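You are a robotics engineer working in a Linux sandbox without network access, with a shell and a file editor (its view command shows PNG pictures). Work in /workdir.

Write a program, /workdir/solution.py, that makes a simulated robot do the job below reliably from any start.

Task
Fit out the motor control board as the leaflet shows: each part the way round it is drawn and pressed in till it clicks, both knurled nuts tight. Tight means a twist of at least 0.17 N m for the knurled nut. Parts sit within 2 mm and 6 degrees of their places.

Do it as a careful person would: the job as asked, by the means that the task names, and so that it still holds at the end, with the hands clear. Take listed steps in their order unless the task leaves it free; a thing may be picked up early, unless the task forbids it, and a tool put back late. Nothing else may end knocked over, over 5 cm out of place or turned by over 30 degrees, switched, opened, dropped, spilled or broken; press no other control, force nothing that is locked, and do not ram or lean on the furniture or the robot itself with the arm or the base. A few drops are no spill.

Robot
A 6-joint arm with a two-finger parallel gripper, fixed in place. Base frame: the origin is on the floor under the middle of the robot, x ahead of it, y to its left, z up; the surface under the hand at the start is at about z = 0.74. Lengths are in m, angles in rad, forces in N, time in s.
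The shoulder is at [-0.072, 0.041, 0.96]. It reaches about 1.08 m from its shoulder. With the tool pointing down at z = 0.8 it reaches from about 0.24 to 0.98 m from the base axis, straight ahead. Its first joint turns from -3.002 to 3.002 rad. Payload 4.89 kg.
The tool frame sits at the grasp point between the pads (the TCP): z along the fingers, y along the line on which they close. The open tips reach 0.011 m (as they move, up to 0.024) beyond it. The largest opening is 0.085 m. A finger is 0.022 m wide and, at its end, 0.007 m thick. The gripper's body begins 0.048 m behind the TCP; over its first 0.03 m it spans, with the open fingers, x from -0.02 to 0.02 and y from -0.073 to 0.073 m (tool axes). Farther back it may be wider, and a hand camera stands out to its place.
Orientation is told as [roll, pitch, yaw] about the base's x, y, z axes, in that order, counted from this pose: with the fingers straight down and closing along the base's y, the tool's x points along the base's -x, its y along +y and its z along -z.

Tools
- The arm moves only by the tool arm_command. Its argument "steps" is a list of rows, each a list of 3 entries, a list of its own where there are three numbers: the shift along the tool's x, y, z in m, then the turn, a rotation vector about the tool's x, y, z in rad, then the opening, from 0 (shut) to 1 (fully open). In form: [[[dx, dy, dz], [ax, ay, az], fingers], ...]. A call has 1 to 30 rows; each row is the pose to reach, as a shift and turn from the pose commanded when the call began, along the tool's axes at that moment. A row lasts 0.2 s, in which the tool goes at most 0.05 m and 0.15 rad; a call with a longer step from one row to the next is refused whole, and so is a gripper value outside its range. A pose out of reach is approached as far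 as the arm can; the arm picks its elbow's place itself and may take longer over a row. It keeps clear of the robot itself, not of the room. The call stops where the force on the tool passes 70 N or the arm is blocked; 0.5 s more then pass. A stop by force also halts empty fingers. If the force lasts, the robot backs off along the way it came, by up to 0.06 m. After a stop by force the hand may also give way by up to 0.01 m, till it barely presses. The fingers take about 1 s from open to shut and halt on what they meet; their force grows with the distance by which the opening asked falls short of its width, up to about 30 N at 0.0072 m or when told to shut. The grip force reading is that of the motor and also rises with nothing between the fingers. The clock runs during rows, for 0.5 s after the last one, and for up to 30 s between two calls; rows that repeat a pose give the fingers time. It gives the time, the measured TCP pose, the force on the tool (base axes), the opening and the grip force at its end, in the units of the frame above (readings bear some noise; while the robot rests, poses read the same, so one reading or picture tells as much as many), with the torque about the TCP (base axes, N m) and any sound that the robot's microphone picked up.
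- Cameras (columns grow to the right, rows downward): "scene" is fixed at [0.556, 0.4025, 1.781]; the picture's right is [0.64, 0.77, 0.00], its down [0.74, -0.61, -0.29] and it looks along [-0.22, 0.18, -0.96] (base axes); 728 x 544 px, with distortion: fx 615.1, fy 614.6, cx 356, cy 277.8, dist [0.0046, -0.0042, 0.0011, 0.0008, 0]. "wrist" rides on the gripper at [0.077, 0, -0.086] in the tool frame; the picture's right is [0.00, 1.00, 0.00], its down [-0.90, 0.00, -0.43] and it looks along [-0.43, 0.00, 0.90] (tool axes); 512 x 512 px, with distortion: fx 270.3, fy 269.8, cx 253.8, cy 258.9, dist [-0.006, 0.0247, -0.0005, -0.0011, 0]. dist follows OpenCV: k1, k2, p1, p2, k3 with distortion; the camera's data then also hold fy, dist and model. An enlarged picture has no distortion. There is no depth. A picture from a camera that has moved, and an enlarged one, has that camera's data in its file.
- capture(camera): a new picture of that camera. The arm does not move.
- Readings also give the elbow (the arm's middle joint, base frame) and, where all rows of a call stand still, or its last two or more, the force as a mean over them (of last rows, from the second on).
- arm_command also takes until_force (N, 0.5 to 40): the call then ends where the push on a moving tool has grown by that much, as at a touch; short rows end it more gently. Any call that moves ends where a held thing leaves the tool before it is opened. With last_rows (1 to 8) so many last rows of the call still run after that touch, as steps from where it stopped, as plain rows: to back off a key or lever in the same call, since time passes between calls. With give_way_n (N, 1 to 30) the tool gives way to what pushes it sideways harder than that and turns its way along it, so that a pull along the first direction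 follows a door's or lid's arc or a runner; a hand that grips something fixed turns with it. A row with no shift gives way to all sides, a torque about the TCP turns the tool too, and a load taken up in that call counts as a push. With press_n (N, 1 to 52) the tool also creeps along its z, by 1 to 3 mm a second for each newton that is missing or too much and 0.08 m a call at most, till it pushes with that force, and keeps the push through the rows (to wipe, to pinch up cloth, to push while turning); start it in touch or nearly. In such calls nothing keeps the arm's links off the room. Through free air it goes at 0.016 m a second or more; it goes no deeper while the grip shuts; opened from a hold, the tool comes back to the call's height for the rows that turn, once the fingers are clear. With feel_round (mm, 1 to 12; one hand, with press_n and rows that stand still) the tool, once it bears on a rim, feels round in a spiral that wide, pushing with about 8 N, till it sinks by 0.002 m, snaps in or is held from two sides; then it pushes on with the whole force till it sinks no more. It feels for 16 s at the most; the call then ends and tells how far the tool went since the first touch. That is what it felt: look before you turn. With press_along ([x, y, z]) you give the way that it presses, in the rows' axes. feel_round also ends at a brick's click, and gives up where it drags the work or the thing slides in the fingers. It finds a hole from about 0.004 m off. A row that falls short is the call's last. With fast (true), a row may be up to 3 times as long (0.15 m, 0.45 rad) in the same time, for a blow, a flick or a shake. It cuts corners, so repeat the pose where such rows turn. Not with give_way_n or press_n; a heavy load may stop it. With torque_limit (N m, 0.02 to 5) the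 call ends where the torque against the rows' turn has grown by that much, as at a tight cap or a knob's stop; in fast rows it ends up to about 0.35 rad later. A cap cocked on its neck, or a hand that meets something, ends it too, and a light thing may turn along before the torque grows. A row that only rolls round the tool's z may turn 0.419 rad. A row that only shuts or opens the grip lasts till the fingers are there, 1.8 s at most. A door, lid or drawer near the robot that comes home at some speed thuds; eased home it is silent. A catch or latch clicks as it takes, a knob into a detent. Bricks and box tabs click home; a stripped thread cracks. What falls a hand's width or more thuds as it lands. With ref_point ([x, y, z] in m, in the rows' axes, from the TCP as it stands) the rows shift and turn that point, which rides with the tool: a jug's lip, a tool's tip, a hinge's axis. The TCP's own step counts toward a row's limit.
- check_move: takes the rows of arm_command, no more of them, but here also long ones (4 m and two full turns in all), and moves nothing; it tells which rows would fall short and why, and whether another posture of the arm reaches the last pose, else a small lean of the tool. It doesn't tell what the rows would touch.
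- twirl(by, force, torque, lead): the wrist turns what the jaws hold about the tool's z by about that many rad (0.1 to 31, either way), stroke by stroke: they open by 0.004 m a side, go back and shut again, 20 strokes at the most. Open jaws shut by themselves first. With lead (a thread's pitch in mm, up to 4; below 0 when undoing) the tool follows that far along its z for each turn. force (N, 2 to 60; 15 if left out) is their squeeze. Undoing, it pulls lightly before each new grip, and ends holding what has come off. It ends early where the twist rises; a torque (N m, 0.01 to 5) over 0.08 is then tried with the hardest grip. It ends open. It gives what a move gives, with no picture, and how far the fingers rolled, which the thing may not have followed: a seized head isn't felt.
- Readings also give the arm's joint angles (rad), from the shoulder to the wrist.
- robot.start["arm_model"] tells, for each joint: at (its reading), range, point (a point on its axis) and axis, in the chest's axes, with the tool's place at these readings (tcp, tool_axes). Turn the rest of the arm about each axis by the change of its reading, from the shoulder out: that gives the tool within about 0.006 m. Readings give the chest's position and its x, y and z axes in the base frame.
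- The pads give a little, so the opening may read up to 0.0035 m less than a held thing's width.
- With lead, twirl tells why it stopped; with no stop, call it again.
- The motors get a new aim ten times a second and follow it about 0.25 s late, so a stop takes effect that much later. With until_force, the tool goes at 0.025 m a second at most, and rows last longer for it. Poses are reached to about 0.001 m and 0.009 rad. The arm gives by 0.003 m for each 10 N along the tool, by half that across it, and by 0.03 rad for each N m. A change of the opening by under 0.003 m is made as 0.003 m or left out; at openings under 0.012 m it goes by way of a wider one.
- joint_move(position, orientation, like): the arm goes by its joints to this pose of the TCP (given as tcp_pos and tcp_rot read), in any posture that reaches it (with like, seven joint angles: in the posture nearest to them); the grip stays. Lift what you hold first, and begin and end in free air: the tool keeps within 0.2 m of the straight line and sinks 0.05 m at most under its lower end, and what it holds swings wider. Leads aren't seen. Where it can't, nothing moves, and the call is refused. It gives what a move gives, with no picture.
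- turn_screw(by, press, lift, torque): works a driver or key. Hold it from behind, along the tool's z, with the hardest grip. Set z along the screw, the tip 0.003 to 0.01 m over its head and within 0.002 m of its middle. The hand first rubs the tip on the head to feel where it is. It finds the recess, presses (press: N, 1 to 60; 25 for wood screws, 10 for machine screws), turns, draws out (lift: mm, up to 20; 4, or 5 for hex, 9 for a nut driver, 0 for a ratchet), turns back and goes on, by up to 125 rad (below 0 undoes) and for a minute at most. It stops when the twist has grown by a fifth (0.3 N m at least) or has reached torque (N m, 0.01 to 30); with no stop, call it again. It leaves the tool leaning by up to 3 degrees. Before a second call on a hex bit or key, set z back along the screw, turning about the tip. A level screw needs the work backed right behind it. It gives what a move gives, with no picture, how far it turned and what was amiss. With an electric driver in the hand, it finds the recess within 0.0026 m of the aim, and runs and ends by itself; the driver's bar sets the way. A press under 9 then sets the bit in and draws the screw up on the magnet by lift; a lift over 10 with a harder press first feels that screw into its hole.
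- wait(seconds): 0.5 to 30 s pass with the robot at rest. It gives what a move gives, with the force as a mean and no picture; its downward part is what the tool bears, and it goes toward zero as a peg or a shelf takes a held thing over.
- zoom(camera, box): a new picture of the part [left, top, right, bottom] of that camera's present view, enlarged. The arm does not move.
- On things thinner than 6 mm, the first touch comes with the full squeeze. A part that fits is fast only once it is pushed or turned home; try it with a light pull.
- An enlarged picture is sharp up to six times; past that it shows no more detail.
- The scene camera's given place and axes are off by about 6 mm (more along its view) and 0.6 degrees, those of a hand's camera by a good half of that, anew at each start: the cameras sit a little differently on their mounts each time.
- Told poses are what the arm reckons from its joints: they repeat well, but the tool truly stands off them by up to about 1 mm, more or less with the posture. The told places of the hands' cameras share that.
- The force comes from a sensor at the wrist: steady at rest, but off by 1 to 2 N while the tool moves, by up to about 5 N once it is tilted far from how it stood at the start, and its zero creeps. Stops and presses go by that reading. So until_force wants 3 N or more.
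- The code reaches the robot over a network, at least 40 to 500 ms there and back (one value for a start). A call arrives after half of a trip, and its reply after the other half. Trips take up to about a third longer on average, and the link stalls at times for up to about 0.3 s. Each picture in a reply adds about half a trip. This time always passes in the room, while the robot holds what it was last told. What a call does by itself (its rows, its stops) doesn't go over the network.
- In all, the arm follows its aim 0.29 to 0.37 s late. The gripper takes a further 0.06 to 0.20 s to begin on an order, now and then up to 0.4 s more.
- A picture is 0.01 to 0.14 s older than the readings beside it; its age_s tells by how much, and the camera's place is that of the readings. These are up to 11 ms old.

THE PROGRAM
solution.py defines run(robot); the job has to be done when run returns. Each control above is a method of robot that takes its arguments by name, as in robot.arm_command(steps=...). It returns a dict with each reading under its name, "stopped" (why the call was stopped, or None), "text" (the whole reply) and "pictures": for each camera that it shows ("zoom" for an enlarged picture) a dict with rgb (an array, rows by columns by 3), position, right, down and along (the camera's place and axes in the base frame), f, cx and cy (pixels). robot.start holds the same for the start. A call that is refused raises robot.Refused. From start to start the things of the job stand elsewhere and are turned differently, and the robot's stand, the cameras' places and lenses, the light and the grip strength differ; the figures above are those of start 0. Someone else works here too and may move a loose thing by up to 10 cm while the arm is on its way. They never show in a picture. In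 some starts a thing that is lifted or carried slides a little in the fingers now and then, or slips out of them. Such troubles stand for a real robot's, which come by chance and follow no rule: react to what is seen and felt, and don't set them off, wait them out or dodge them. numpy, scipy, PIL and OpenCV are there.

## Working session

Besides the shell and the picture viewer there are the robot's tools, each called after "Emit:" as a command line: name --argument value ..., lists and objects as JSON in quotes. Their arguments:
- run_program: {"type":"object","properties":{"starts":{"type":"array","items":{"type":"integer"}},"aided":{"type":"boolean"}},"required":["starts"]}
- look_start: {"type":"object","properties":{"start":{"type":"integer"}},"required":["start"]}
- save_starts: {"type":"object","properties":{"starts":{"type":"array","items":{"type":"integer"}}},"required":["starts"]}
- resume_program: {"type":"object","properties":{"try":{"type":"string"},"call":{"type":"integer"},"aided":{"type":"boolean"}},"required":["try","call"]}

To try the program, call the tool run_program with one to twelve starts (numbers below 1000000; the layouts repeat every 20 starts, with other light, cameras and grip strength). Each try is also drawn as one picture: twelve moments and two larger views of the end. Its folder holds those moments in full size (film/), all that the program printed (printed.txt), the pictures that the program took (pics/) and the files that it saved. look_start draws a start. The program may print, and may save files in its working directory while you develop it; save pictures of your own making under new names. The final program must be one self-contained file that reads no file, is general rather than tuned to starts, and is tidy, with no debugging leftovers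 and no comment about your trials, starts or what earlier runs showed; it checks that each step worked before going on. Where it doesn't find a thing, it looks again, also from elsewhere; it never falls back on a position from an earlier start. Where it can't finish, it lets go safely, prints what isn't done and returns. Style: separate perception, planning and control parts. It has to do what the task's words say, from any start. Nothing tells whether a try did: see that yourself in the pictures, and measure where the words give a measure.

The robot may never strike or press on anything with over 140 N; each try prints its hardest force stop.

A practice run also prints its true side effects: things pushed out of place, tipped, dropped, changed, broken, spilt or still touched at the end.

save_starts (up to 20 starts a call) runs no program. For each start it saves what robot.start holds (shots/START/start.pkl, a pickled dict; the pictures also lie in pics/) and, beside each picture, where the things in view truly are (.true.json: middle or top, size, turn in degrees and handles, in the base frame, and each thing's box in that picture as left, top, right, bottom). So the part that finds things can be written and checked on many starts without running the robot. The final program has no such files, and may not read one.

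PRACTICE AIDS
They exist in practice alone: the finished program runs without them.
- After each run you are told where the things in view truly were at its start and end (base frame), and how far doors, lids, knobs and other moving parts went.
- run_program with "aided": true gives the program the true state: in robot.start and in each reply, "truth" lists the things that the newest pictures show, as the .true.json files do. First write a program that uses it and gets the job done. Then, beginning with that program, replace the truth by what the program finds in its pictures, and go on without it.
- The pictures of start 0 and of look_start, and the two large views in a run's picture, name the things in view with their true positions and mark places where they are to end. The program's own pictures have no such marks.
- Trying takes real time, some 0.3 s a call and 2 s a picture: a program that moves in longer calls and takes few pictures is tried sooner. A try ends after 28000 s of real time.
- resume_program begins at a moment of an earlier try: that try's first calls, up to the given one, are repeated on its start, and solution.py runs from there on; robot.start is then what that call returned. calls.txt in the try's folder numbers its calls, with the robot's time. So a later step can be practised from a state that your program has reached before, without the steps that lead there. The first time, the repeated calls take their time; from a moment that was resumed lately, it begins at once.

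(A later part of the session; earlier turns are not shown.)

```bash
cd /workdir/dev; cat p4_search.py p4_map.py
```

```text
class Templates:
    """A shape drawn small from all sides, as one layer for each of its materials."""
    SIZE, SIDES, SPINS = 28, 260, 30

    def __init__(self, shape):
        self.shape, self.materials = shape, np.unique(shape.material)
        self.pixel = 2 * shape.radius / self.SIZE
        k = np.arange(self.SIDES) + 0.5
        z, around = 1 - 2 * k / self.SIDES, k * np.pi * (3 - np.sqrt(5))
        self.sights = np.c_[np.sqrt(1 - z * z) * np.cos(around), np.sqrt(1 - z * z) * np.sin(around), z]
        self.turns = np.array([turn_onto(sight, EZ) for sight in self.sights])
        self.spins = np.array([rot(EZ * a) for a in np.arange(self.SPINS) * 2 * np.pi / self.SPINS])
        n, distance, layers = 4 * self.SIZE, 0.2, []
        view = View(np.zeros((n, n, 3)), np.eye(4), 4 * distance / self.pixel, n / 2 - 0.5, n / 2 - 0.5)
        for R in self.turns:
            ids = render(shape, pose(R, distance * EZ - R @ shape.middle), view)
            fine = (ids >= 0)[..., None] & (shape.material[ids][..., None] == self.materials)
            layers.append(fine.reshape(self.SIZE, 4, self.SIZE, 4, -1).mean((1, 3)).transpose(2, 0, 1).ravel())
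        u, strength, self.basis = np.linalg.svd(np.array(layers, np.float32), full_matrices=False)
        self.basis, self.mix = self.basis[:90].T.copy(), (u * strength)[:, :90].T.copy()

    def match(self, view, point, reach):
        """For each spin and side the best score near the point and its shift; also the axes of the sight."""
        crop = view.around(point, 1.2 * self.shape.radius + reach, self.pixel / 3)
        hidden = crop.backdrop[0] * (crop.to_camera(point)[2] - self.shape.radius) > 1
        layers = [cv2.blur(crop.evidence(m) * ~hidden, (3, 3)) for m in self.materials]
        axes = turn_onto(view.camera[:3, 2], unit(point - view.eye)) @ view.camera[:3, :3]
        margin = int(np.ceil(reach / self.pixel))
        grid, shifts = (np.stack([*np.meshgrid(g, g), np.zeros((len(g), len(g)))], -1) * self.pixel for g in (
            np.arange(self.SIZE + 2 * margin) - margin - self.SIZE / 2 + 0.5, np.arange(-margin, margin + 1)))
        near = np.linalg.norm(shifts, axis=2) <= reach + self.pixel / 2
        scores, offsets = [], []
        for R in axes @ self.spins:
            uv = crop.project(point + grid @ R.T).astype(np.float32)
            patch = np.stack([cv2.remap(layer, uv[..., 0], uv[..., 1], cv2.INTER_LINEAR) for layer in layers], -1)
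            windows = np.lib.stride_tricks.sliding_window_view(patch, (self.SIZE, self.SIZE), (0, 1))[near]
            table = windows.reshape(len(windows), -1) @ self.basis @ self.mix
            scores.append(table.max(0))
            offsets.append(shifts[near][table.argmax(0)] @ R.T)
        return np.array(scores), np.array(offsets), axes

    def candidates(self, views, point, reach, count):
        """The best score near a point, and the poses there that go best with all the views."""
        matches = [self.match(view, point, reach) for view in views]
        turns = (matches[0][2] @ self.spins[:, None] @ self.turns).reshape(-1, 3, 3)
        total, normal, pull = 0, 0.02 * np.eye(3), 0
        picked = []
        for scores, offsets, axes in matches:
            local = axes.T @ turns
            side = np.argmax(local[:, 2] @ self.sights.T, 1)
            rest = local @ self.turns[side].transpose(0, 2, 1)
            spin = np.round(np.arctan2(rest[:, 1, 0], rest[:, 0, 0]) * self.SPINS / 2 / np.pi).astype(int) % self.SPINS
            total, pull = total + scores[spin, side], pull + offsets[spin, side]
            normal = normal + np.eye(3) - np.outer(axes[:, 2], axes[:, 2])
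            picked.append((offsets[spin, side], axes[:, :2]))
        shift = pull @ np.linalg.inv(normal)
        misfit = sum(np.linalg.norm((offset - shift) @ across, axis=1) for offset, across in picked) / len(views)
        total = total - np.abs(total) * 0.04 * np.maximum(misfit / self.pixel - 1, 0)
        best, poses = total.max() * self.pixel ** 2, []
        for _ in range(count):
            k = total.argmax()
            poses.append(pose(turns[k], point + shift[k] - turns[k] @ self.shape.middle))
            total[np.sum(turns * turns[k], (1, 2)) > 1 + 2 * np.cos(32 * DEG)] = -np.inf
        return best, poses


@cache
def templates(kind):
    return Templates(kind.shape)


def grain(kind):
    """The size of the finest pixel at which a kind of part is looked at."""
    return max(0.15 * MM, kind.shape.radius / 200)


def polish(kind, T, views, steps, prior=None, slips=None):
    pixels = np.array(steps) * grain(kind)
    return appraise(kind.shape, refine(kind.shape, T, views, pixels, prior, 0.5 * MM, slips), views, pixels[-1])


def lookalikes(kind, T):
    """The poses that put the part's body in the same place another way round."""
    return [T @ pose(R, kind.core - R @ kind.core) for R in kind.disguises]


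def best_pose(kind, poses, views, floor):
    """The best fit that these rough poses of a part lead to, none of it under the floor."""
    def best(fits, count):
        kept = []
        for fit in sorted(fits, key=lambda fit: sunk(fit) / (3 * MM) - fit.score):
            if not any(angle_between(fit.T @ twin, other.T) < 8 * DEG for other in kept for twin in kind.twins):
                kept.append(fit)
        return kept[:count]

    def sunk(fit):
        return max(floor - 1.5 * MM - apply(fit.T, kind.shape.corners)[:, 2].min(), 0)

    fits = [polish(kind, T, views, (5, 3.5, 2.5)) for T in poses]
    fits = [polish(kind, fit.T, views, (2.5, 2.5), slips=fit.slips) for fit in best(fits, 4)]
    fits += [polish(kind, T, views, (3.5, 2.5)) for T in lookalikes(kind, best(fits, 1)[0].T)]
    return best([polish(kind, fit.T, views, (2, 1.4, 1), slips=fit.slips) for fit in best(fits, 3)], 1)[0]


def convincing(fit):
    return fit.edges > 0.6 and fit.colour > 0.6 and fit.shown > 0.15


def strange_area(view, point, radius=20 * MM):
    """How much of what a view shows round a point is not the backdrop."""
    crop = view.around(point, radius, 0.5 * MM)
    return np.sum(ANY_COLOUR[crop.cells] > crop.background) * (crop.to_camera(point)[2] / crop.f) ** 2


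def identify(kinds, views, point, floor):
    """Which of these kinds of part lies near the point, and its fit; None if none does."""
    rough = [(*templates(kind).candidates(views, point, min(0.9 * kind.shape.radius, 22 * MM), 12), kind) for kind in kinds]
    rough.sort(key=lambda row: -row[0])
    found = [(kind, best_pose(kind, poses, views, floor)) for score, poses, kind in rough[:3] if score > 0.55 * rough[0][0]]
    found = [(kind, fit) for kind, fit in found if convincing(fit)]
    return max(found, key=lambda r: r[1].colour * r[1].shown * r[0].shape.area * r[1].edges ** 2, default=None)


def levelled(T):
    """The pose of a round part, spun about its axis so that its y axis is level."""
    return T @ pose(rot(EZ * np.arctan2(T[2, 1], T[2, 0])))


@dataclass(eq=False)
class Thing:
    kind: Kind
    T: np.ndarray
    doubt: float = 0.0

    @property
    def middle(self):
        return apply(self.T, self.kind.shape.middle)


class World:
    """What has been seen so far.

    seated maps the number of a place on the board to the part's pose there; spots are free points on the table.
    """

    def __init__(self):
        self.table = TABLE_HEIGHT
        self.fixtures, self.loose, self.seated = {}, [], {}
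        self.clutter, self.spots = Boxes.of([]), []

    @property
    def board(self):
        return self.fixtures[BOARD]

    def things(self):
        mounted = [Thing(PLACES[n][0], self.board.T @ T) for n, T in self.seated.items()]
        return list(self.fixtures.values()) + mounted + self.loose

    def known(self, *without):
        return [(thing.kind.shape, thing.T) for thing in self.things() if thing not in without]

    def missing(self):
        """The kinds of which a part has yet to be found."""
        seen = [thing.kind for thing in self.things()]
        return [kind for kind in PART_KINDS if seen.count(kind) < sum(k is kind for k, _ in PLACES)]


class TableMap:
    """A grid on the table, and what some views from above show in each of its cells."""
    PITCH = 4 * MM

    def __init__(self, views, centre, reach, table):
        self.views, self.table = views, table
        steps = np.arange(-reach, reach, self.PITCH)
        self.points = np.stack([*np.meshgrid(centre[0] + steps, centre[1] + steps), np.full((len(steps),) * 2, table + 0.01)], -1)
        self.pixels = [view.project(self.points).astype(np.float32) for view in views]
        self.weights = [(view.shows(self.points, 2) * unit(view.eye - self.points)[..., 2] ** 12).astype(np.float32)
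                        for view in views]
        self.seen = np.sum(self.weights, 0) > 0
        self.expect([])

    def expect(self, known):
        self.views = [view.amid(known) for view in self.views]

    def gather(self, image_of, blur=1.5 * MM, over_leaflet=True):
        """The mean over the views of an image made from each."""
        total, weights = 0, 1e-9
        for view, uv, weight in zip(self.views, self.pixels, self.weights):
            sigma = blur * view.f / (view.eye[2] - self.table)
            material = view.backdrop[1]
            clear = material >= 0
            if not over_leaflet:
                clear &= cv2.dilate((material == CARD).astype(np.uint8), np.ones((9, 9), np.uint8)) == 0
            layers = cv2.GaussianBlur(np.dstack([image_of(view) * clear, clear]).astype(np.float32), (0, 0), sigma)
            cells = cv2.remap(layers, uv[..., 0], uv[..., 1], cv2.INTER_LINEAR)
            total, weights = total + weight * cells[..., 0], weights + weight * (cells[..., 1] + 0.01)
        return (total / weights).astype(np.float32)

    def peaks(self, image, apart, count):
        """The cells of the highest values, none nearer to another than the given distance."""
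        image, cells = image.copy(), []
        for _ in range(count):
            cells.append(np.unravel_index(image.argmax(), image.shape))
            image[self.distance(self.points[cells[-1]]) < apart] = -np.inf
        return cells

    def distance(self, point):
        return np.linalg.norm((self.points - point)[..., :2], axis=-1)

    def scan(self, kind, count, allowed=True):
        """The likeliest poses of a large thing that stands upright on the table."""
        if kind is LEAFLET:
            shape, strange = LEAFLET_FOOT, (2 * self.strange() - 1) * self.seen
            evidence = {CARD: strange, WOOD: -strange}
        else:
            shape, evidence = kind.shape, {m: self.gather(lambda view: view.evidence(m)) for m in kind.telltale}
        n = 2 * int(np.linalg.norm(shape.corners[:, :2], axis=1).max() / self.PITCH) + 3
        above = View(np.zeros((n, n, 3)), pose(np.diag([1, -1, -1]), 20 * EZ), 20 / self.PITCH, n // 2, n // 2)
        ids = render(shape, np.eye(4), above)[::-1]
        layers = [(image, ((ids >= 0) & (shape.material[ids] == m)).astype(np.float32)) for m, image in evidence.items()]
        best, heading = np.full(self.seen.shape, -np.inf), np.zeros(self.seen.shape)
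        for degrees in range(0, 360, 6):
            turn = cv2.getRotationMatrix2D((n // 2, n // 2), -degrees, 1)
            score = sum(cv2.filter2D(image, -1, cv2.warpAffine(layer, turn, (n, n)), borderType=cv2.BORDER_CONSTANT)
                        for image, layer in layers)
            heading[score > best] = degrees * DEG
            best = np.maximum(best, score)
        cells = self.peaks(np.where(allowed, best, -np.inf), 0.08, count)
        return [flat_pose([*self.points[cell][:2], self.table], heading[cell]) for cell in cells if best[cell] > 0]

    def find_fixture(self, kind, allowed=True):
        """The fit of the board, a mat or the leaflet, or None."""
        fits = []
        for rough in self.scan(kind, 2, allowed):
            outline = apply(rough, kind.shape.corners * [1, 1, 0])
            views = sorted(self.views, key=lambda view: -view.shows(outline).mean())[:4]
            views = [view for view in views if view.shows(outline).any()]
            for T in [rough] + lookalikes(kind, rough) if views else ():
                prior = T, stiffness([0.03, 0.03, 0.002], [0.002, 0.002, 0.1])
                fit = refine(kind.shape, T, views, np.array([5, 3.5, 2.5, 1.7, 1.2]) * MM, prior, 1 * MM)
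                fits.append(appraise(kind.shape, fit, views, 1.2 * MM))
        fits = [fit for fit in fits if fit.colour > 0.5 and fit.edges > 0.3]
        return max(fits, key=lambda fit: fit.colour + 8 * fit.edges, default=None)

    def strange(self):
        """For each cell, from 0 to 1, how little it looks like what is expected there."""
        return self.gather(lambda view: ANY_COLOUR[view.cells] > view.background, over_leaflet=False)

    def clutter(self):
        """The cells of things too large to be parts, such as a cloth, or what lies beyond the table."""
        solid = ndimage.binary_opening(self.strange() > 0.6, np.ones((14, 14)))
        return ndimage.binary_propagation(solid, mask=ndimage.binary_dilation(solid, iterations=8) & (self.strange() > 0.6))

    def table_top(self):
        """The cells that lie on the table: those amid cells that look as expected."""
        plain = ndimage.binary_opening(self.seen & (self.strange() < 0.3), np.ones((4, 4)))
        return ndimage.binary_fill_holes(ndimage.binary_closing(plain, np.ones((9, 9))))

    def near(self, things, margin):
        """The cells within a margin of the things' outlines."""
        cells = np.zeros(self.seen.shape, bool)
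        for thing in things:
            local, shape = apply(inv(thing.T), self.points)[..., :2], thing.kind.shape
            cells |= np.linalg.norm(local - local.clip(shape.low[:2], shape.high[:2]), axis=-1) <= margin
        return cells

    def boxes(self, cells, height):
        """Boxes of this height over the given cells."""
        k, bounds = 5, []
        coarse = ndimage.maximum_filter(cells, k)[k // 2::k, k // 2::k]
        points, half = self.points[k // 2::k, k // 2::k, :2], k * self.PITCH / 2
        for row, line_points in zip(coarse, points):
            for run, in ndimage.find_objects(ndimage.label(row)[0]):
                bounds.append([[*(line_points[run][0] - half), self.table], [*(line_points[run][-1] + half), self.table + height]])
        return Boxes.of(bounds)

    def hint(self, kind, allowed):
        """The point at which a loose part of this kind most seems to lie, or None."""
        if kind is BRIDGE:
            return next((apply(T, kind.shape.middle) for T in self.scan(kind, 1, allowed)), None)
        heat = self.gather(lambda view: np.max([view.evidence(m) for m in kind.telltale], 0).clip(1) - 1,
                           0.3 * kind.shape.radius, over_leaflet=False) * allowed
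        cell, = self.peaks(heat, 0, 1)
        return self.points[cell] + 5 * MM * EZ if heat[cell] > 0.08 else None
```

```bash
cd /workdir/dev; cat p5_space.py p6_grasp.py
```

```text
# ======================================================================================
# Planning: the arm's reach, what is in its way, and how to take and turn a part.
# ======================================================================================

SHOULDER_POINT = np.array([0.06, 0.0, 0.96])
UPPER_ARM, FOREARM, SIDE_OFFSET, WRIST_OFFSET, HAND_LENGTH = 0.425, 0.392, 0.134, 0.1, 0.242
JOINT_LOW = np.array([-2.9, -1.6, -0.2, -1.1, 0.3, -3.0])
JOINT_HIGH = np.array([2.9, 1.9, 2.8, 4.7, 2.85, 3.0])
FULL_GAP = 0.0852


def arm_posture(tools):
    """For each tool pose: the joint angles, boxes round wrist and forearm, and how far the arm is from its limits."""
    x, y, z = tools[:, :3, :3].transpose(2, 0, 1)
    wrist = tools[:, :3, 3] - HAND_LENGTH * z
    w = wrist - SHOULDER_POINT
    radius = np.maximum(np.hypot(w[:, 0], w[:, 1]), 0.15)
    pan = np.arctan2(w[:, 1], w[:, 0]) - np.arcsin(SIDE_OFFSET / radius)
    out = np.c_[np.cos(pan), np.sin(pan), 0 * pan]
    side = np.cross(EZ, out)
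    pitch = np.arctan2(-np.sum(z * out, 1), -z[:, 2])
    link = out * np.cos(pitch)[:, None] - EZ * np.sin(pitch)[:, None]
    u = np.sqrt(radius ** 2 - SIDE_OFFSET ** 2) - WRIST_OFFSET * np.cos(pitch)
    v = w[:, 2] + WRIST_OFFSET * np.sin(pitch)
    bend = np.arccos(np.clip((u * u + v * v - UPPER_ARM ** 2 - FOREARM ** 2) / (2 * UPPER_ARM * FOREARM), -1, 1))
    lift = np.arctan2(u, v) - np.arctan2(FOREARM * np.sin(bend), UPPER_ARM + FOREARM * np.cos(bend))
    joints = np.c_[pan, lift, bend, lift + bend - pitch, np.arccos(np.clip(np.sum(z * side, 1), -1, 1)),
                   np.arctan2(np.sum(link * y, 1), -np.sum(link * x, 1))]

    fore = out * np.sin(lift + bend)[:, None] + EZ * np.cos(lift + bend)[:, None]
    knuckle = wrist - WRIST_OFFSET * link
    boxes = Boxes(np.stack([wrist - 0.05 * link, knuckle - 0.09 * side, knuckle - 0.127 * side - 0.2 * fore], 1),
                  np.stack([np.stack([a, b, np.cross(a, b)], -1) for a, b in ((link, z), (side, link), (fore, side))], 1),
                  np.array([[0.115, 0.052, 0.052], [0.105, 0.052, 0.052], [0.2, 0.055, 0.055]]))
    camera = tools[:, None, :3, 3] + 0.08 * x[:, None] - 0.102 * z[:, None]
    limits = [boxes.distance(camera)[:, 1:].min(1) - 0.02, radius - 0.25, UPPER_ARM + FOREARM - 4 * MM - np.hypot(u, v),
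              0.1 * np.minimum(joints - JOINT_LOW, JOINT_HIGH - joints).min(1)]
    return joints, boxes, np.min(limits, 0)


class Boxes:
    """Oriented boxes: centres (..., n, 3), axes (..., n, 3, 3) and half sizes (n, 3)."""

    def __init__(self, centre, axes, half):
        self.centre, self.axes, self.half = centre, axes, half

    @staticmethod
    def of(bounds, grow=0.0):
        bounds = np.asarray(bounds, float).reshape(-1, 2, 3)
        return Boxes(bounds.mean(1), np.tile(np.eye(3), (len(bounds), 1, 1)), np.ptp(bounds, axis=1) / 2 + grow)

    def __add__(self, other):
        return Boxes(np.concatenate([self.centre, other.centre], -2), np.concatenate([self.axes, other.axes], -3),
                     np.concatenate([self.half, other.half]))

    def __getitem__(self, which):
        return Boxes(self.centre[..., which, :], self.axes[..., which, :, :], self.half[which])

    def at(self, T):
        R = T[..., None, :3, :3]
        return Boxes((R @ self.centre[..., None])[..., 0] + T[..., None, :3, 3], R @ self.axes, self.half)

    def extent(self):
        return (np.abs(self.axes) @ self.half[..., None])[..., 0]

    def lowest(self):
        return (self.centre - self.extent())[..., 2].min(-1)

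    def distance(self, point):
        local = ((point - self.centre)[..., None, :] @ self.axes)[..., 0, :]
        return np.linalg.norm(np.maximum(np.abs(local) - self.half, 0), axis=-1)

    def cut(self, start, ends):
        """Whether the line from start to each of the ends passes through a box."""
        origin = ((start - self.centre)[:, None] @ self.axes)[:, 0]
        step = np.einsum("ki,nij->knj", ends - start, self.axes) + 1e-12
        a, b = (-self.half - origin) / step, (self.half - origin) / step
        return np.any(np.minimum(a, b).max(-1).clip(0) < np.maximum(a, b).min(-1).clip(None, 1), -1)

    def clearance(self, fixed, most):
        """For each of k placings of these boxes the gap to the fixed boxes, up to the most of interest."""
        gap = np.full(len(self.centre), float(most))
        reach = self.extent() + most
        low, high = (self.centre - reach).min((0, 1)), (self.centre + reach).max((0, 1))
        extent = fixed.extent()
        near = np.all((fixed.centre + extent > low) & (fixed.centre - extent < high), 1)
        fixed, extent = fixed[near], extent[near]
        close = True
        for axis in range(3):
            apart = np.abs(self.centre[..., axis, None] - fixed.centre[:, axis])
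            close = close & (apart < reach[..., axis, None] + extent[:, axis])
        k, i, j = np.nonzero(close)
        A = self.axes[k, i].transpose(0, 2, 1)
        R, t = A @ fixed.axes[j], A @ (fixed.centre[j] - self.centre[k, i])[..., None]
        S, a, b = np.abs(R), self.half[i][:, :, None], fixed.half[j][:, None, :]
        p, q = [1, 2, 0], [2, 0, 1]
        crossed = (np.abs(t[:, q] * R[:, p] - t[:, p] * R[:, q]) - a[:, p] * S[:, q] - a[:, q] * S[:, p]
                   - b[..., p] * S[..., q] - b[..., q] * S[..., p] - 1e-6) / np.sqrt(np.maximum(1 - R * R, 1e-6))
        faces = np.maximum(np.abs(t[..., 0]) - a[..., 0] - (S * b).sum(2), np.abs((t * R).sum(1)) - b[:, 0] - (S * a).sum(1))
        np.minimum.at(gap, k, np.maximum(faces.max(1), np.where(S < 0.9999, crossed, -1).max((1, 2))))
        return gap


def finger_boxes(gap, narrowest=None):
    """The pads and their backs over a stroke from gap to narrowest, in the tool's frame."""
    inner = gap if narrowest is None else narrowest
    g, tip = gap / MM / 2, finger_tip(np.clip(0.0114, inner, gap)) / MM
    boxes = Boxes.of([])
    for s in (-1, 1):
        boxes += Boxes.of(np.array([[-11, s * inner / MM / 2, tip - 39], [11, s * (g + 8), tip],
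                                    [-7.5, s * g, tip - 40], [7.5, s * (g + 14), tip - 6]]) * MM)
        boxes += Boxes(np.array([[0, s * (g + 16.2), tip - 28]]) * MM, rot(EX * s * 0.378)[None],
                       np.array([[7.5, 6, 21]]) * MM)
    return boxes


def palm_boxes(gap):
    """The links, the gripper's body and the camera, with some room to spare."""
    g, tip = gap / MM / 2, finger_tip(gap) / MM
    wide = max(g + 32, 63)
    return Boxes.of(np.array([
        [-15, -g - 32, tip - 61], [15, g + 32, tip - 37], [-22, -wide, -102], [22, wide, tip - 58],
        [-41, -45, -190], [41, 45, -94], [-46, -46, -295], [46, 46, -150], [-41, -45, -100], [41, 45, -80],
        [-59, -21, -125], [-30, 21, -80], [30, -17, -124], [101, 17, -80]]) * MM)


def hand_boxes(gap, narrowest=None):
    return finger_boxes(gap, narrowest) + palm_boxes(gap)


def leaflet_boxes():
    """The tent with the stand behind it, and the wall beyond."""
    slope = rot(EX * -np.arctan2(138, 265))
    face = Boxes.of(np.array([[-210, 0, -120], [210, 150, 300]]) * MM).at(pose(slope))
    return face + Boxes.of(np.array([[-210, 138, 0], [210, 290, 265], [-1500, 400, 0], [1500, 500, 1000]]) * MM)


class Space:
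    """What the arm has to keep clear of."""

    def __init__(self, world, without=(), headroom=0.0):
        self.floor = world.table + headroom
        self.boxes = world.clutter
        for thing in world.things():
            if thing.kind is LEAFLET:
                boxes = leaflet_boxes().at(thing.T)
                self.boxes += Boxes(boxes.centre, boxes.axes, boxes.half + thing.doubt)
            elif thing not in without:
                self.boxes += Boxes.of(thing.kind.shape.boxes, thing.doubt).at(thing.T)

    def room(self, tools, hand, most=10 * MM):
        """The gap round hand and arm at each tool pose; negative where they collide or cannot reach."""
        tools = np.reshape(tools, (-1, 4, 4))
        _, arm, slack = arm_posture(tools)
        gap = 3 * slack
        reached = np.flatnonzero(slack > -0.01)
        for part in np.array_split(reached, len(reached) // 100 + 1) if len(reached) else ():
            boxes = hand.at(tools[part]) + Boxes(arm.centre[part], arm.axes[part], arm.half)
            gap[part] = np.min([gap[part], boxes.lowest() - self.floor, boxes.clearance(self.boxes, most)], 0)
        return gap


def swing_and_spin(T):
    """A tool's orientation as a lean (rotation vector) after a spin about the vertical."""
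    swing = turn_onto(-EZ, T[:3, 2])
    return rotvec(swing), yaw_of(swing.T @ T[:3, :3] @ DOWN)


def line(A, B, step=0.04, turn=0.12):
    """Poses on the straight way from A to B, without A."""
    spin = rotvec(B[:3, :3] @ A[:3, :3].T)
    n = int(np.ceil(max(distance_between(A, B) / step, np.linalg.norm(spin) / turn, 0.5)))
    return [pose(rot(spin * s) @ A[:3, :3], A[:3, 3] + s * (B - A)[:3, 3]) for s in np.arange(1, n + 1) / n]


def leg(A, B):
    """Poses from A to B that spin the hand the way round that its last joint allows."""
    (lean_a, spin_a), (lean_b, spin_b) = swing_and_spin(A), swing_and_spin(B)
    joints = arm_posture(np.array([A, B]))[0]
    wanted = np.diff(joints[:, 0] - joints[:, 5])[0]
    spin = wanted + (spin_b - spin_a - wanted + np.pi) % (2 * np.pi) - np.pi
    turn = abs(spin) + np.linalg.norm(lean_b - lean_a)
    n = 3 * int(np.ceil(max(distance_between(A, B) / 0.045, turn / 0.14, 0.5)))
    return [pose(rot(lean_a + s * (lean_b - lean_a)) @ rot(EZ * (spin_a + s * spin)) @ DOWN,
                 A[:3, 3] + s * (B - A)[:3, 3]) for s in np.arange(1, n + 1) / n]


def detours(A, B, floor):
    """Lists of poses to pass on the way from A to B, the simplest first."""
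    def raised(T, height, inward=0.0, upright=False):
        p = T[:3, 3] - inward * unit((T[:3, 3] - SHOULDER_POINT) * [1, 1, 0])
        R = rot(EZ * swing_and_spin(T)[1]) @ DOWN if upright else T[:3, :3]
        return pose(R, [p[0], p[1], max(p[2], floor + height)])

    yield []
    for inward, height in itertools.product((0, 0.06, 0.15), (0.08, 0.12, 0.17, 0.25)):
        a, b = raised(A, height, inward), raised(B, height, inward)
        yield from ([a], [b], [a, b])
        if inward:
            yield [raised(A, height), a, b, raised(B, height)]
    for inward, height in itertools.product((0.1, 0.2, 0.3), (0.14, 0.25)):
        a, b = raised(A, height, inward, True), raised(B, height, inward, True)
        middle = raised(shifted(A, (B - A)[:3, 3] / 2), height, inward, True)
        yield from ([middle], [a, b], [raised(A, 0.1), a, b, raised(B, 0.1)],
                    [raised(A, height, inward), a, middle, b, raised(B, height, inward)])


def plan_way(space, A, B, hand, margin=12 * MM):
    """A list of poses, one for each row, that leads from A to B without touching anything."""
    ends = space.room(np.array([A, B]), hand, margin) - 1 * MM
    for vias in detours(A, B, space.floor):
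        stops = [A] + vias + [B]
        if np.any(space.room(np.array(stops), hand, margin)[1:-1] < min(ends.min(), 0)):
            continue
        legs = [leg(a, b) for a, b in zip(stops, stops[1:]) if not np.allclose(a, b)] or [[B] * 3]
        poses = np.concatenate(legs)
        away = [np.linalg.norm(poses[:, :3, 3] - T[:3, 3], axis=1) + 0.1 * np.linalg.norm(poses[:, :3, :3] - T[:3, :3], axis=(1, 2))
                for T in (A, B)]
        needed = np.minimum(ends[0] + 0.15 * away[0], ends[1] + 0.15 * away[1]).clip(None, margin - 1 * MM)
        joints = arm_posture(poses)[0]
        if np.all(space.room(poses, hand, margin) >= needed) and not np.any(np.abs(np.diff(joints, axis=0)) > 0.5):
            return [T for poses in legs for T in poses[2::3] + poses[-1:]]
    return None


def plan_look(space, mount, tool, point, distance, taken, leans, frame, hand):
    """A tool pose from which the hand camera sees a point, from another side than the views taken.

    leans are the wanted angles of the sight from the vertical; frame is how far the point may lie from the
    middle of the part of the picture that the fingers leave free.
    """
    sights = np.array([rot(EZ * a) @ rot(EY * lean * DEG) @ -EZ
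                       for lean in {*leans, 5, 20, 47} for a in np.arange(0, 360, 90 if lean < 10 else 20) * DEG])
    turns = np.array([rot(EZ * a) @ rot(EY * -pitch * DEG) @ DOWN
                      for a in swing_and_spin(tool)[1] + np.arange(0, 360, 20) * DEG for pitch in (-35, -18, 0, 15, 30, 45)])
    lean = np.arccos(-sights[:, 2])
    cost = 2 * np.abs(lean[:, None] - np.array(leans) * DEG).min(1)
    for eye in taken:
        cost += 3 * np.maximum(55 * DEG - np.arccos(np.clip(sights @ unit(point - eye), -1, 1)), 0)
    cost += 3 * space.boxes.cut(point + 4 * MM * EZ, point - distance * sights)
    seen = np.einsum("si,tij->stj", sights, turns @ mount[:3, :3])
    x, y = seen[..., 0] / seen[..., 2], seen[..., 1] / seen[..., 2]
    y = y + 0.3
    s, t = np.nonzero((seen[..., 2] > 0) & (np.abs(x) < np.where(y < 0.3, frame, 0.1)) & (np.abs(y) < np.minimum(frame, 0.36)))
    turned = np.arccos(np.clip((np.sum(turns * tool[:3, :3], (1, 2)) - 1) / 2, -1, 1))
    cost = cost[s] + 0.25 * turned[t] + 0.3 * np.hypot(x, y)[s, t]
    for farther in (1, 1.2, 1.5):
        tools = np.tile(np.eye(4), (len(s), 1, 1))
        tools[:, :3, :3] = turns[t]
        tools[:, :3, 3] = point - farther * distance * sights[s] - turns[t] @ mount[:3, 3]
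        order = np.argsort(cost + np.linalg.norm(tools[:, :3, 3] - tool[:3, 3], axis=1))
        for part in np.array_split(order, len(order) // 60 + 1):
            free = space.room(tools[part], hand, 20 * MM) > 18 * MM
            if free.any():
                return tools[part[free.argmax()]]
    return None


@cache
def hand_shape(gap):
    """The fingers and the front of the gripper, as what they hide from the hand camera."""
    boxes, solids = finger_boxes(gap)[[1, 2, 4, 5]] + palm_boxes(gap)[[1, 4]], []
    g, tip = gap / MM / 2, finger_tip(gap) / MM
    boxes += Boxes.of([np.array([[-14, s * (g - 4), tip - 63], [14, s * (g + 32), tip - 37]]) * MM for s in (-1, 1)])
    for centre, axes, half in zip(boxes.centre / MM, boxes.axes, boxes.half / MM):
        faces = block(0, 0, *(2 * half[:2]), -half[2], half[2], BLACK).faces
        solids.append(Solid([(q @ axes.T + centre, m, bevel) for q, m, bevel in faces]))
    return Shape(solids)


STAND_OFF, LIFT, HOVER = 55 * MM, 40 * MM, 26 * MM
STEEPEST = 62 * DEG


@dataclass
class Goal:
    """Where a part may be put: into a fixture, or on the table with a direction of its own pointing down.

    turns_left counts the set-downs that are still needed after this one; it is -1 for the part's place.
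    """
    turns_left: int
    fixture: Thing = None
    T: np.ndarray = None
    down: tuple = None


@dataclass
class Move:
    """How to take a part and where to put it. hold is the tool's pose in the part's frame."""
    hold: np.ndarray
    width: float
    opening: float
    back: np.ndarray
    goal: Goal
    cost: float


def lean_of(tools):
    return np.arccos(np.clip(-tools[..., 2, 2], -1, 1))


def crowding(gap):
    """The cost of having so little room."""
    return 0.25 * np.maximum(4 - gap / MM, 0) + 0.05 * np.maximum(8 - gap / MM, 0) + np.where(gap < 0.5 * MM, np.inf, 0)


def holds_on(shape, grip, T):
    """Tool poses in the part's frame that put the pads on a grip from above, and their costs."""
    low, high = np.array(grip.low) * MM, np.array(grip.high) * MM
    middle, size = (low + high) / 2, high - low
    closing, u, v = np.roll(np.eye(3), -grip.axis, 0)
    spin = pose(rot(EZ * grip.spin))
    width, narrow = size @ closing, min(size @ u, size @ v)
    share = (np.arange(7) - 3) / 7
    patch = (share[:, None, None] * size * u + share[:, None] * size * v).reshape(-1, 3)
    step = 1 * MM if narrow < 6 * MM else 2 * MM
    deep, aside = (g.ravel() for g in np.meshgrid(np.arange(-8 * MM, 13 * MM, step), np.arange(-12 * MM, 13 * MM, 2 * step)))
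    holds, costs = [], []
    for angle, y in itertools.product(np.arange(0, 360, 5) * DEG, (closing, -closing)):
        z = u * np.cos(angle) + v * np.sin(angle)
        x = np.cross(y, z)
        if ((T @ spin)[:3, :3] @ z)[2] > -np.cos(STEEPEST):
            continue
        inside = np.minimum(deep[:, None] - patch @ z, 11 * MM - np.abs(patch @ x - aside[:, None]))
        covered = np.clip(inside / (1.5 * MM), 0, 1).mean(1)
        area = covered * (size @ u) * (size @ v) / MM ** 2
        good = area > min(6, 0.3 * (size @ u) * (size @ v) / MM ** 2)
        batch = np.tile(pose(np.c_[x, y, z]), (good.sum(), 1, 1))
        batch[:, :3, 3] = middle + np.outer(deep[good] - finger_tip(width), z) + np.outer(aside[good], x)
        holds.append(batch)
        costs.append((grip.cost + 20 / (8 + area) + 0.6 * (1 - covered) + 0.02 * np.abs(aside) / MM)[good])
    if not holds:
        return np.zeros((0, 4, 4)), np.zeros(0), width
    holds, costs = np.concatenate(holds), np.concatenate(costs)
    bounds = shape.boxes[:, :, grip.axis]
    proud = (bounds[:, 0] < low[grip.axis] - 0.4 * MM) | (bounds[:, 1] > high[grip.axis] + 0.4 * MM)
    free = palm_boxes(width)[:1].at(holds).clearance(Boxes.of(shape.boxes), 1 * MM) > 0
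    if proud.any():
        free &= finger_boxes(width + 8 * MM, width)[[0, 1, 3, 4]].at(holds).clearance(Boxes.of(shape.boxes[proud]), 2 * MM) > 1.4 * MM
    return spin @ holds[free], costs[free], width


def rest_pose(shape, down, spot, yaw):
    R = rot(EZ * yaw) @ turn_onto(unit(down), -EZ)
    middle = R @ shape.middle
    return pose(R, spot - [middle[0], middle[1], (shape.corners @ R.T)[:, 2].min()])


def awkwardness(tools):
    """The cost of leaning the hand."""
    lean = lean_of(tools)
    return 0.7 * lean ** 2 + 3 * np.maximum(lean - 50 * DEG, 0) + np.where(lean > STEEPEST + 0.01, np.inf, 0)


class MovePlanner:
    """Finds the next move that brings one part nearer to its place on the board."""

    def __init__(self, world, thing, place):
        self.kind, self.spots, self.start = thing.kind, world.spots, thing.T
        self.space = Space(world, [thing])
        self.prospects = {}
        kind = self.kind
        self.rests = [Goal(left, down=down) for down, left in kind.rests]
        self.goals = self.rests + [Goal(-1, world.board, world.board.T @ place @ twin) for twin in kind.twins]
        for mat, holder in HOLDERS.get(kind, ()):
            if mat in world.fixtures and distance_between(world.fixtures[mat].T @ holder, thing.T) > 4 * MM:
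                self.goals += [Goal(0, world.fixtures[mat], world.fixtures[mat].T @ holder @ twin) for twin in HALF_TURN]

    def plan(self, shunned=(), aside=False):
        """The best move, or None. Holds like the shunned ones are avoided; aside only gets the part out of the way."""
        return self._best(self.start, self.rests if aside else self.goals, shunned, True)

    def put_away(self, hold, width):
        """A pose on the table in which the part can be let go as it is held now, or None."""
        hand = hand_boxes(width + 8 * MM, width)
        for goal in sorted(self.rests, key=lambda goal: self._end_costs(goal, hold[None], hand)[0]):
            if np.isfinite(self._end_costs(goal, hold[None], hand)[0]):
                return next(self._free_poses(goal, hold, width), (None, None))[1]
        return None

    def _end_costs(self, goal, holds, hand):
        if goal.fixture:
            tools = goal.T @ holds
            lean, camera_low = lean_of(tools), np.maximum(-tools[:, 2, 0], 0)
            costs = np.where(lean <= self.kind.lean, 1.5 * lean + 2 * camera_low, np.inf)
        else:
            tools = rest_pose(self.kind.shape, goal.down, np.zeros(3), 0) @ holds
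            costs = awkwardness(tools) + crowding(hand.at(tools).lowest() - 0.5 * MM)
        return costs + 6 * (1 + goal.turns_left)

    def _options(self, T, goals, shunned):
        """Batches of (costs, holds, width, opening, goal), with the costs that are known without looking round."""
        for grip in self.kind.grips:
            holds, costs, width = holds_on(self.kind.shape, grip, T)
            hand = hand_boxes(width + 5 * MM, width)
            keep = hand.at(T @ holds).lowest() > self.space.floor + 0.5 * MM
            holds, costs = holds[keep], costs[keep]
            costs = costs + awkwardness(T @ holds) + 1.5 * np.abs((T @ holds)[:, 2, 1])
            for other in shunned:
                costs += 1.5 * (np.sum((T @ holds)[:, :3, :3] * other[:3, :3], (1, 2)) > 2.9)
            for goal in goals:
                total = costs + self._end_costs(goal, holds, hand)
                order = np.argsort(total)[:np.isfinite(total).sum()]
                for part in np.array_split(order, len(order) // 120 + 1) if len(order) else ():
                    for spare, tight in ((10 * MM, 0), (6 * MM, 0.5), (3.5 * MM, 1.2)):
                        yield total[part] + tight, holds[part], width, width + spare, goal

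    def _best(self, T, goals, shunned, look_ahead):
        best = None
        for costs, holds, width, opening, goal in sorted(self._options(T, goals, shunned), key=lambda row: row[0][0]):
            limit = np.inf if best is None else best.cost - (0.15 if look_ahead else 2)
            if costs[0] > limit:
                break
            checks = [(T, hand_boxes(opening, width), True)]
            if goal.fixture:
                release = hand_boxes(width + 5 * MM, width)
                checks += [(shifted(goal.T, up * EZ), release, up == 0) for up in (0, 10 * MM, HOVER, LIFT)]
            for where, boxes, counts in checks:
                alive = costs < limit
                if alive.any():
                    extra = crowding(self.space.room(where @ holds[alive], boxes, 8 * MM))
                    costs[alive] += extra if counts else np.where(np.isinf(extra), np.inf, 0)
            for i in np.argsort(costs)[:3]:
                back = self._way_in(T @ holds[i], width, opening) if costs[i] < limit else None
                end = back is not None and (self._settle(goal, holds[i], width) if look_ahead else goal)
                if end:
                    best = Move(holds[i], width, opening, back, end, costs[i])
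                    break
        return best

    def _way_in(self, tool, width, opening):
        """The direction from which the hand can come to a pose; None if it cannot, or cannot lift from there."""
        outward = unit((tool[:3, 3] - SHOULDER_POINT) * [1, 1, 0])
        ways = [EZ, unit(EZ - tool[:3, 2]), -tool[:3, 2], unit(EZ - 0.6 * outward)]
        steps = np.array([3, 7, 13, 22, LIFT / MM, STAND_OFF / MM]) * MM
        hand = hand_boxes(opening)
        room = [np.min(self.space.room([shifted(tool, way * s) for s in steps], hand) - 0.1 * steps) for way in ways]
        way = int(np.argmax(np.minimum(room, 2 * MM) - 0.2 * MM * np.arange(len(ways))))
        lifted = self.space.room([shifted(tool, EZ * s) for s in steps[:-1]], hand_boxes(width))
        return ways[way] if room[way] >= 0 and lifted.min() >= 0 else None

    def _settle(self, goal, hold, width):
        """The goal with a pose from which the part's next move takes it further, or None."""
        if goal.turns_left < 0:
            return goal
        poses = [(None, goal.T)] if goal.fixture else itertools.islice(self._free_poses(goal, hold, width), 8)
        for key, T in poses:
            key = id(goal), key
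            if key not in self.prospects:
                nearer = [other for other in self.goals if other.turns_left < goal.turns_left]
                self.prospects[key] = self._best(T, nearer, (), False)
            if self.prospects[key]:
                return Goal(goal.turns_left, goal.fixture, T)
        return None

    def _free_poses(self, goal, hold, width):
        """Numbered poses at free spots in which the part can be let go."""
        shape, hand = self.kind.shape, hand_boxes(width + 8 * MM, width)
        for n, spot in enumerate(self.spots):
            rests = np.array([rest_pose(shape, goal.down, spot, yaw * DEG) for yaw in range(0, 360, 30)])
            tools = rests @ hold
            free = self.space.room(tools, hand) > 0.5 * MM
            free &= self.space.room([shifted(tool, LIFT * EZ) for tool in tools], hand, 25 * MM) > 20 * MM
            free &= Boxes.of(shape.boxes).at(rests).clearance(self.space.boxes, 40 * MM) > 30 * MM
            outward = unit((spot - SHOULDER_POINT) * [1, 1, 0])
            for k in sorted(np.flatnonzero(free), key=lambda k: -abs(tools[k, :3, 1] @ outward))[:4]:
                yield (n, k), rests[k]
```

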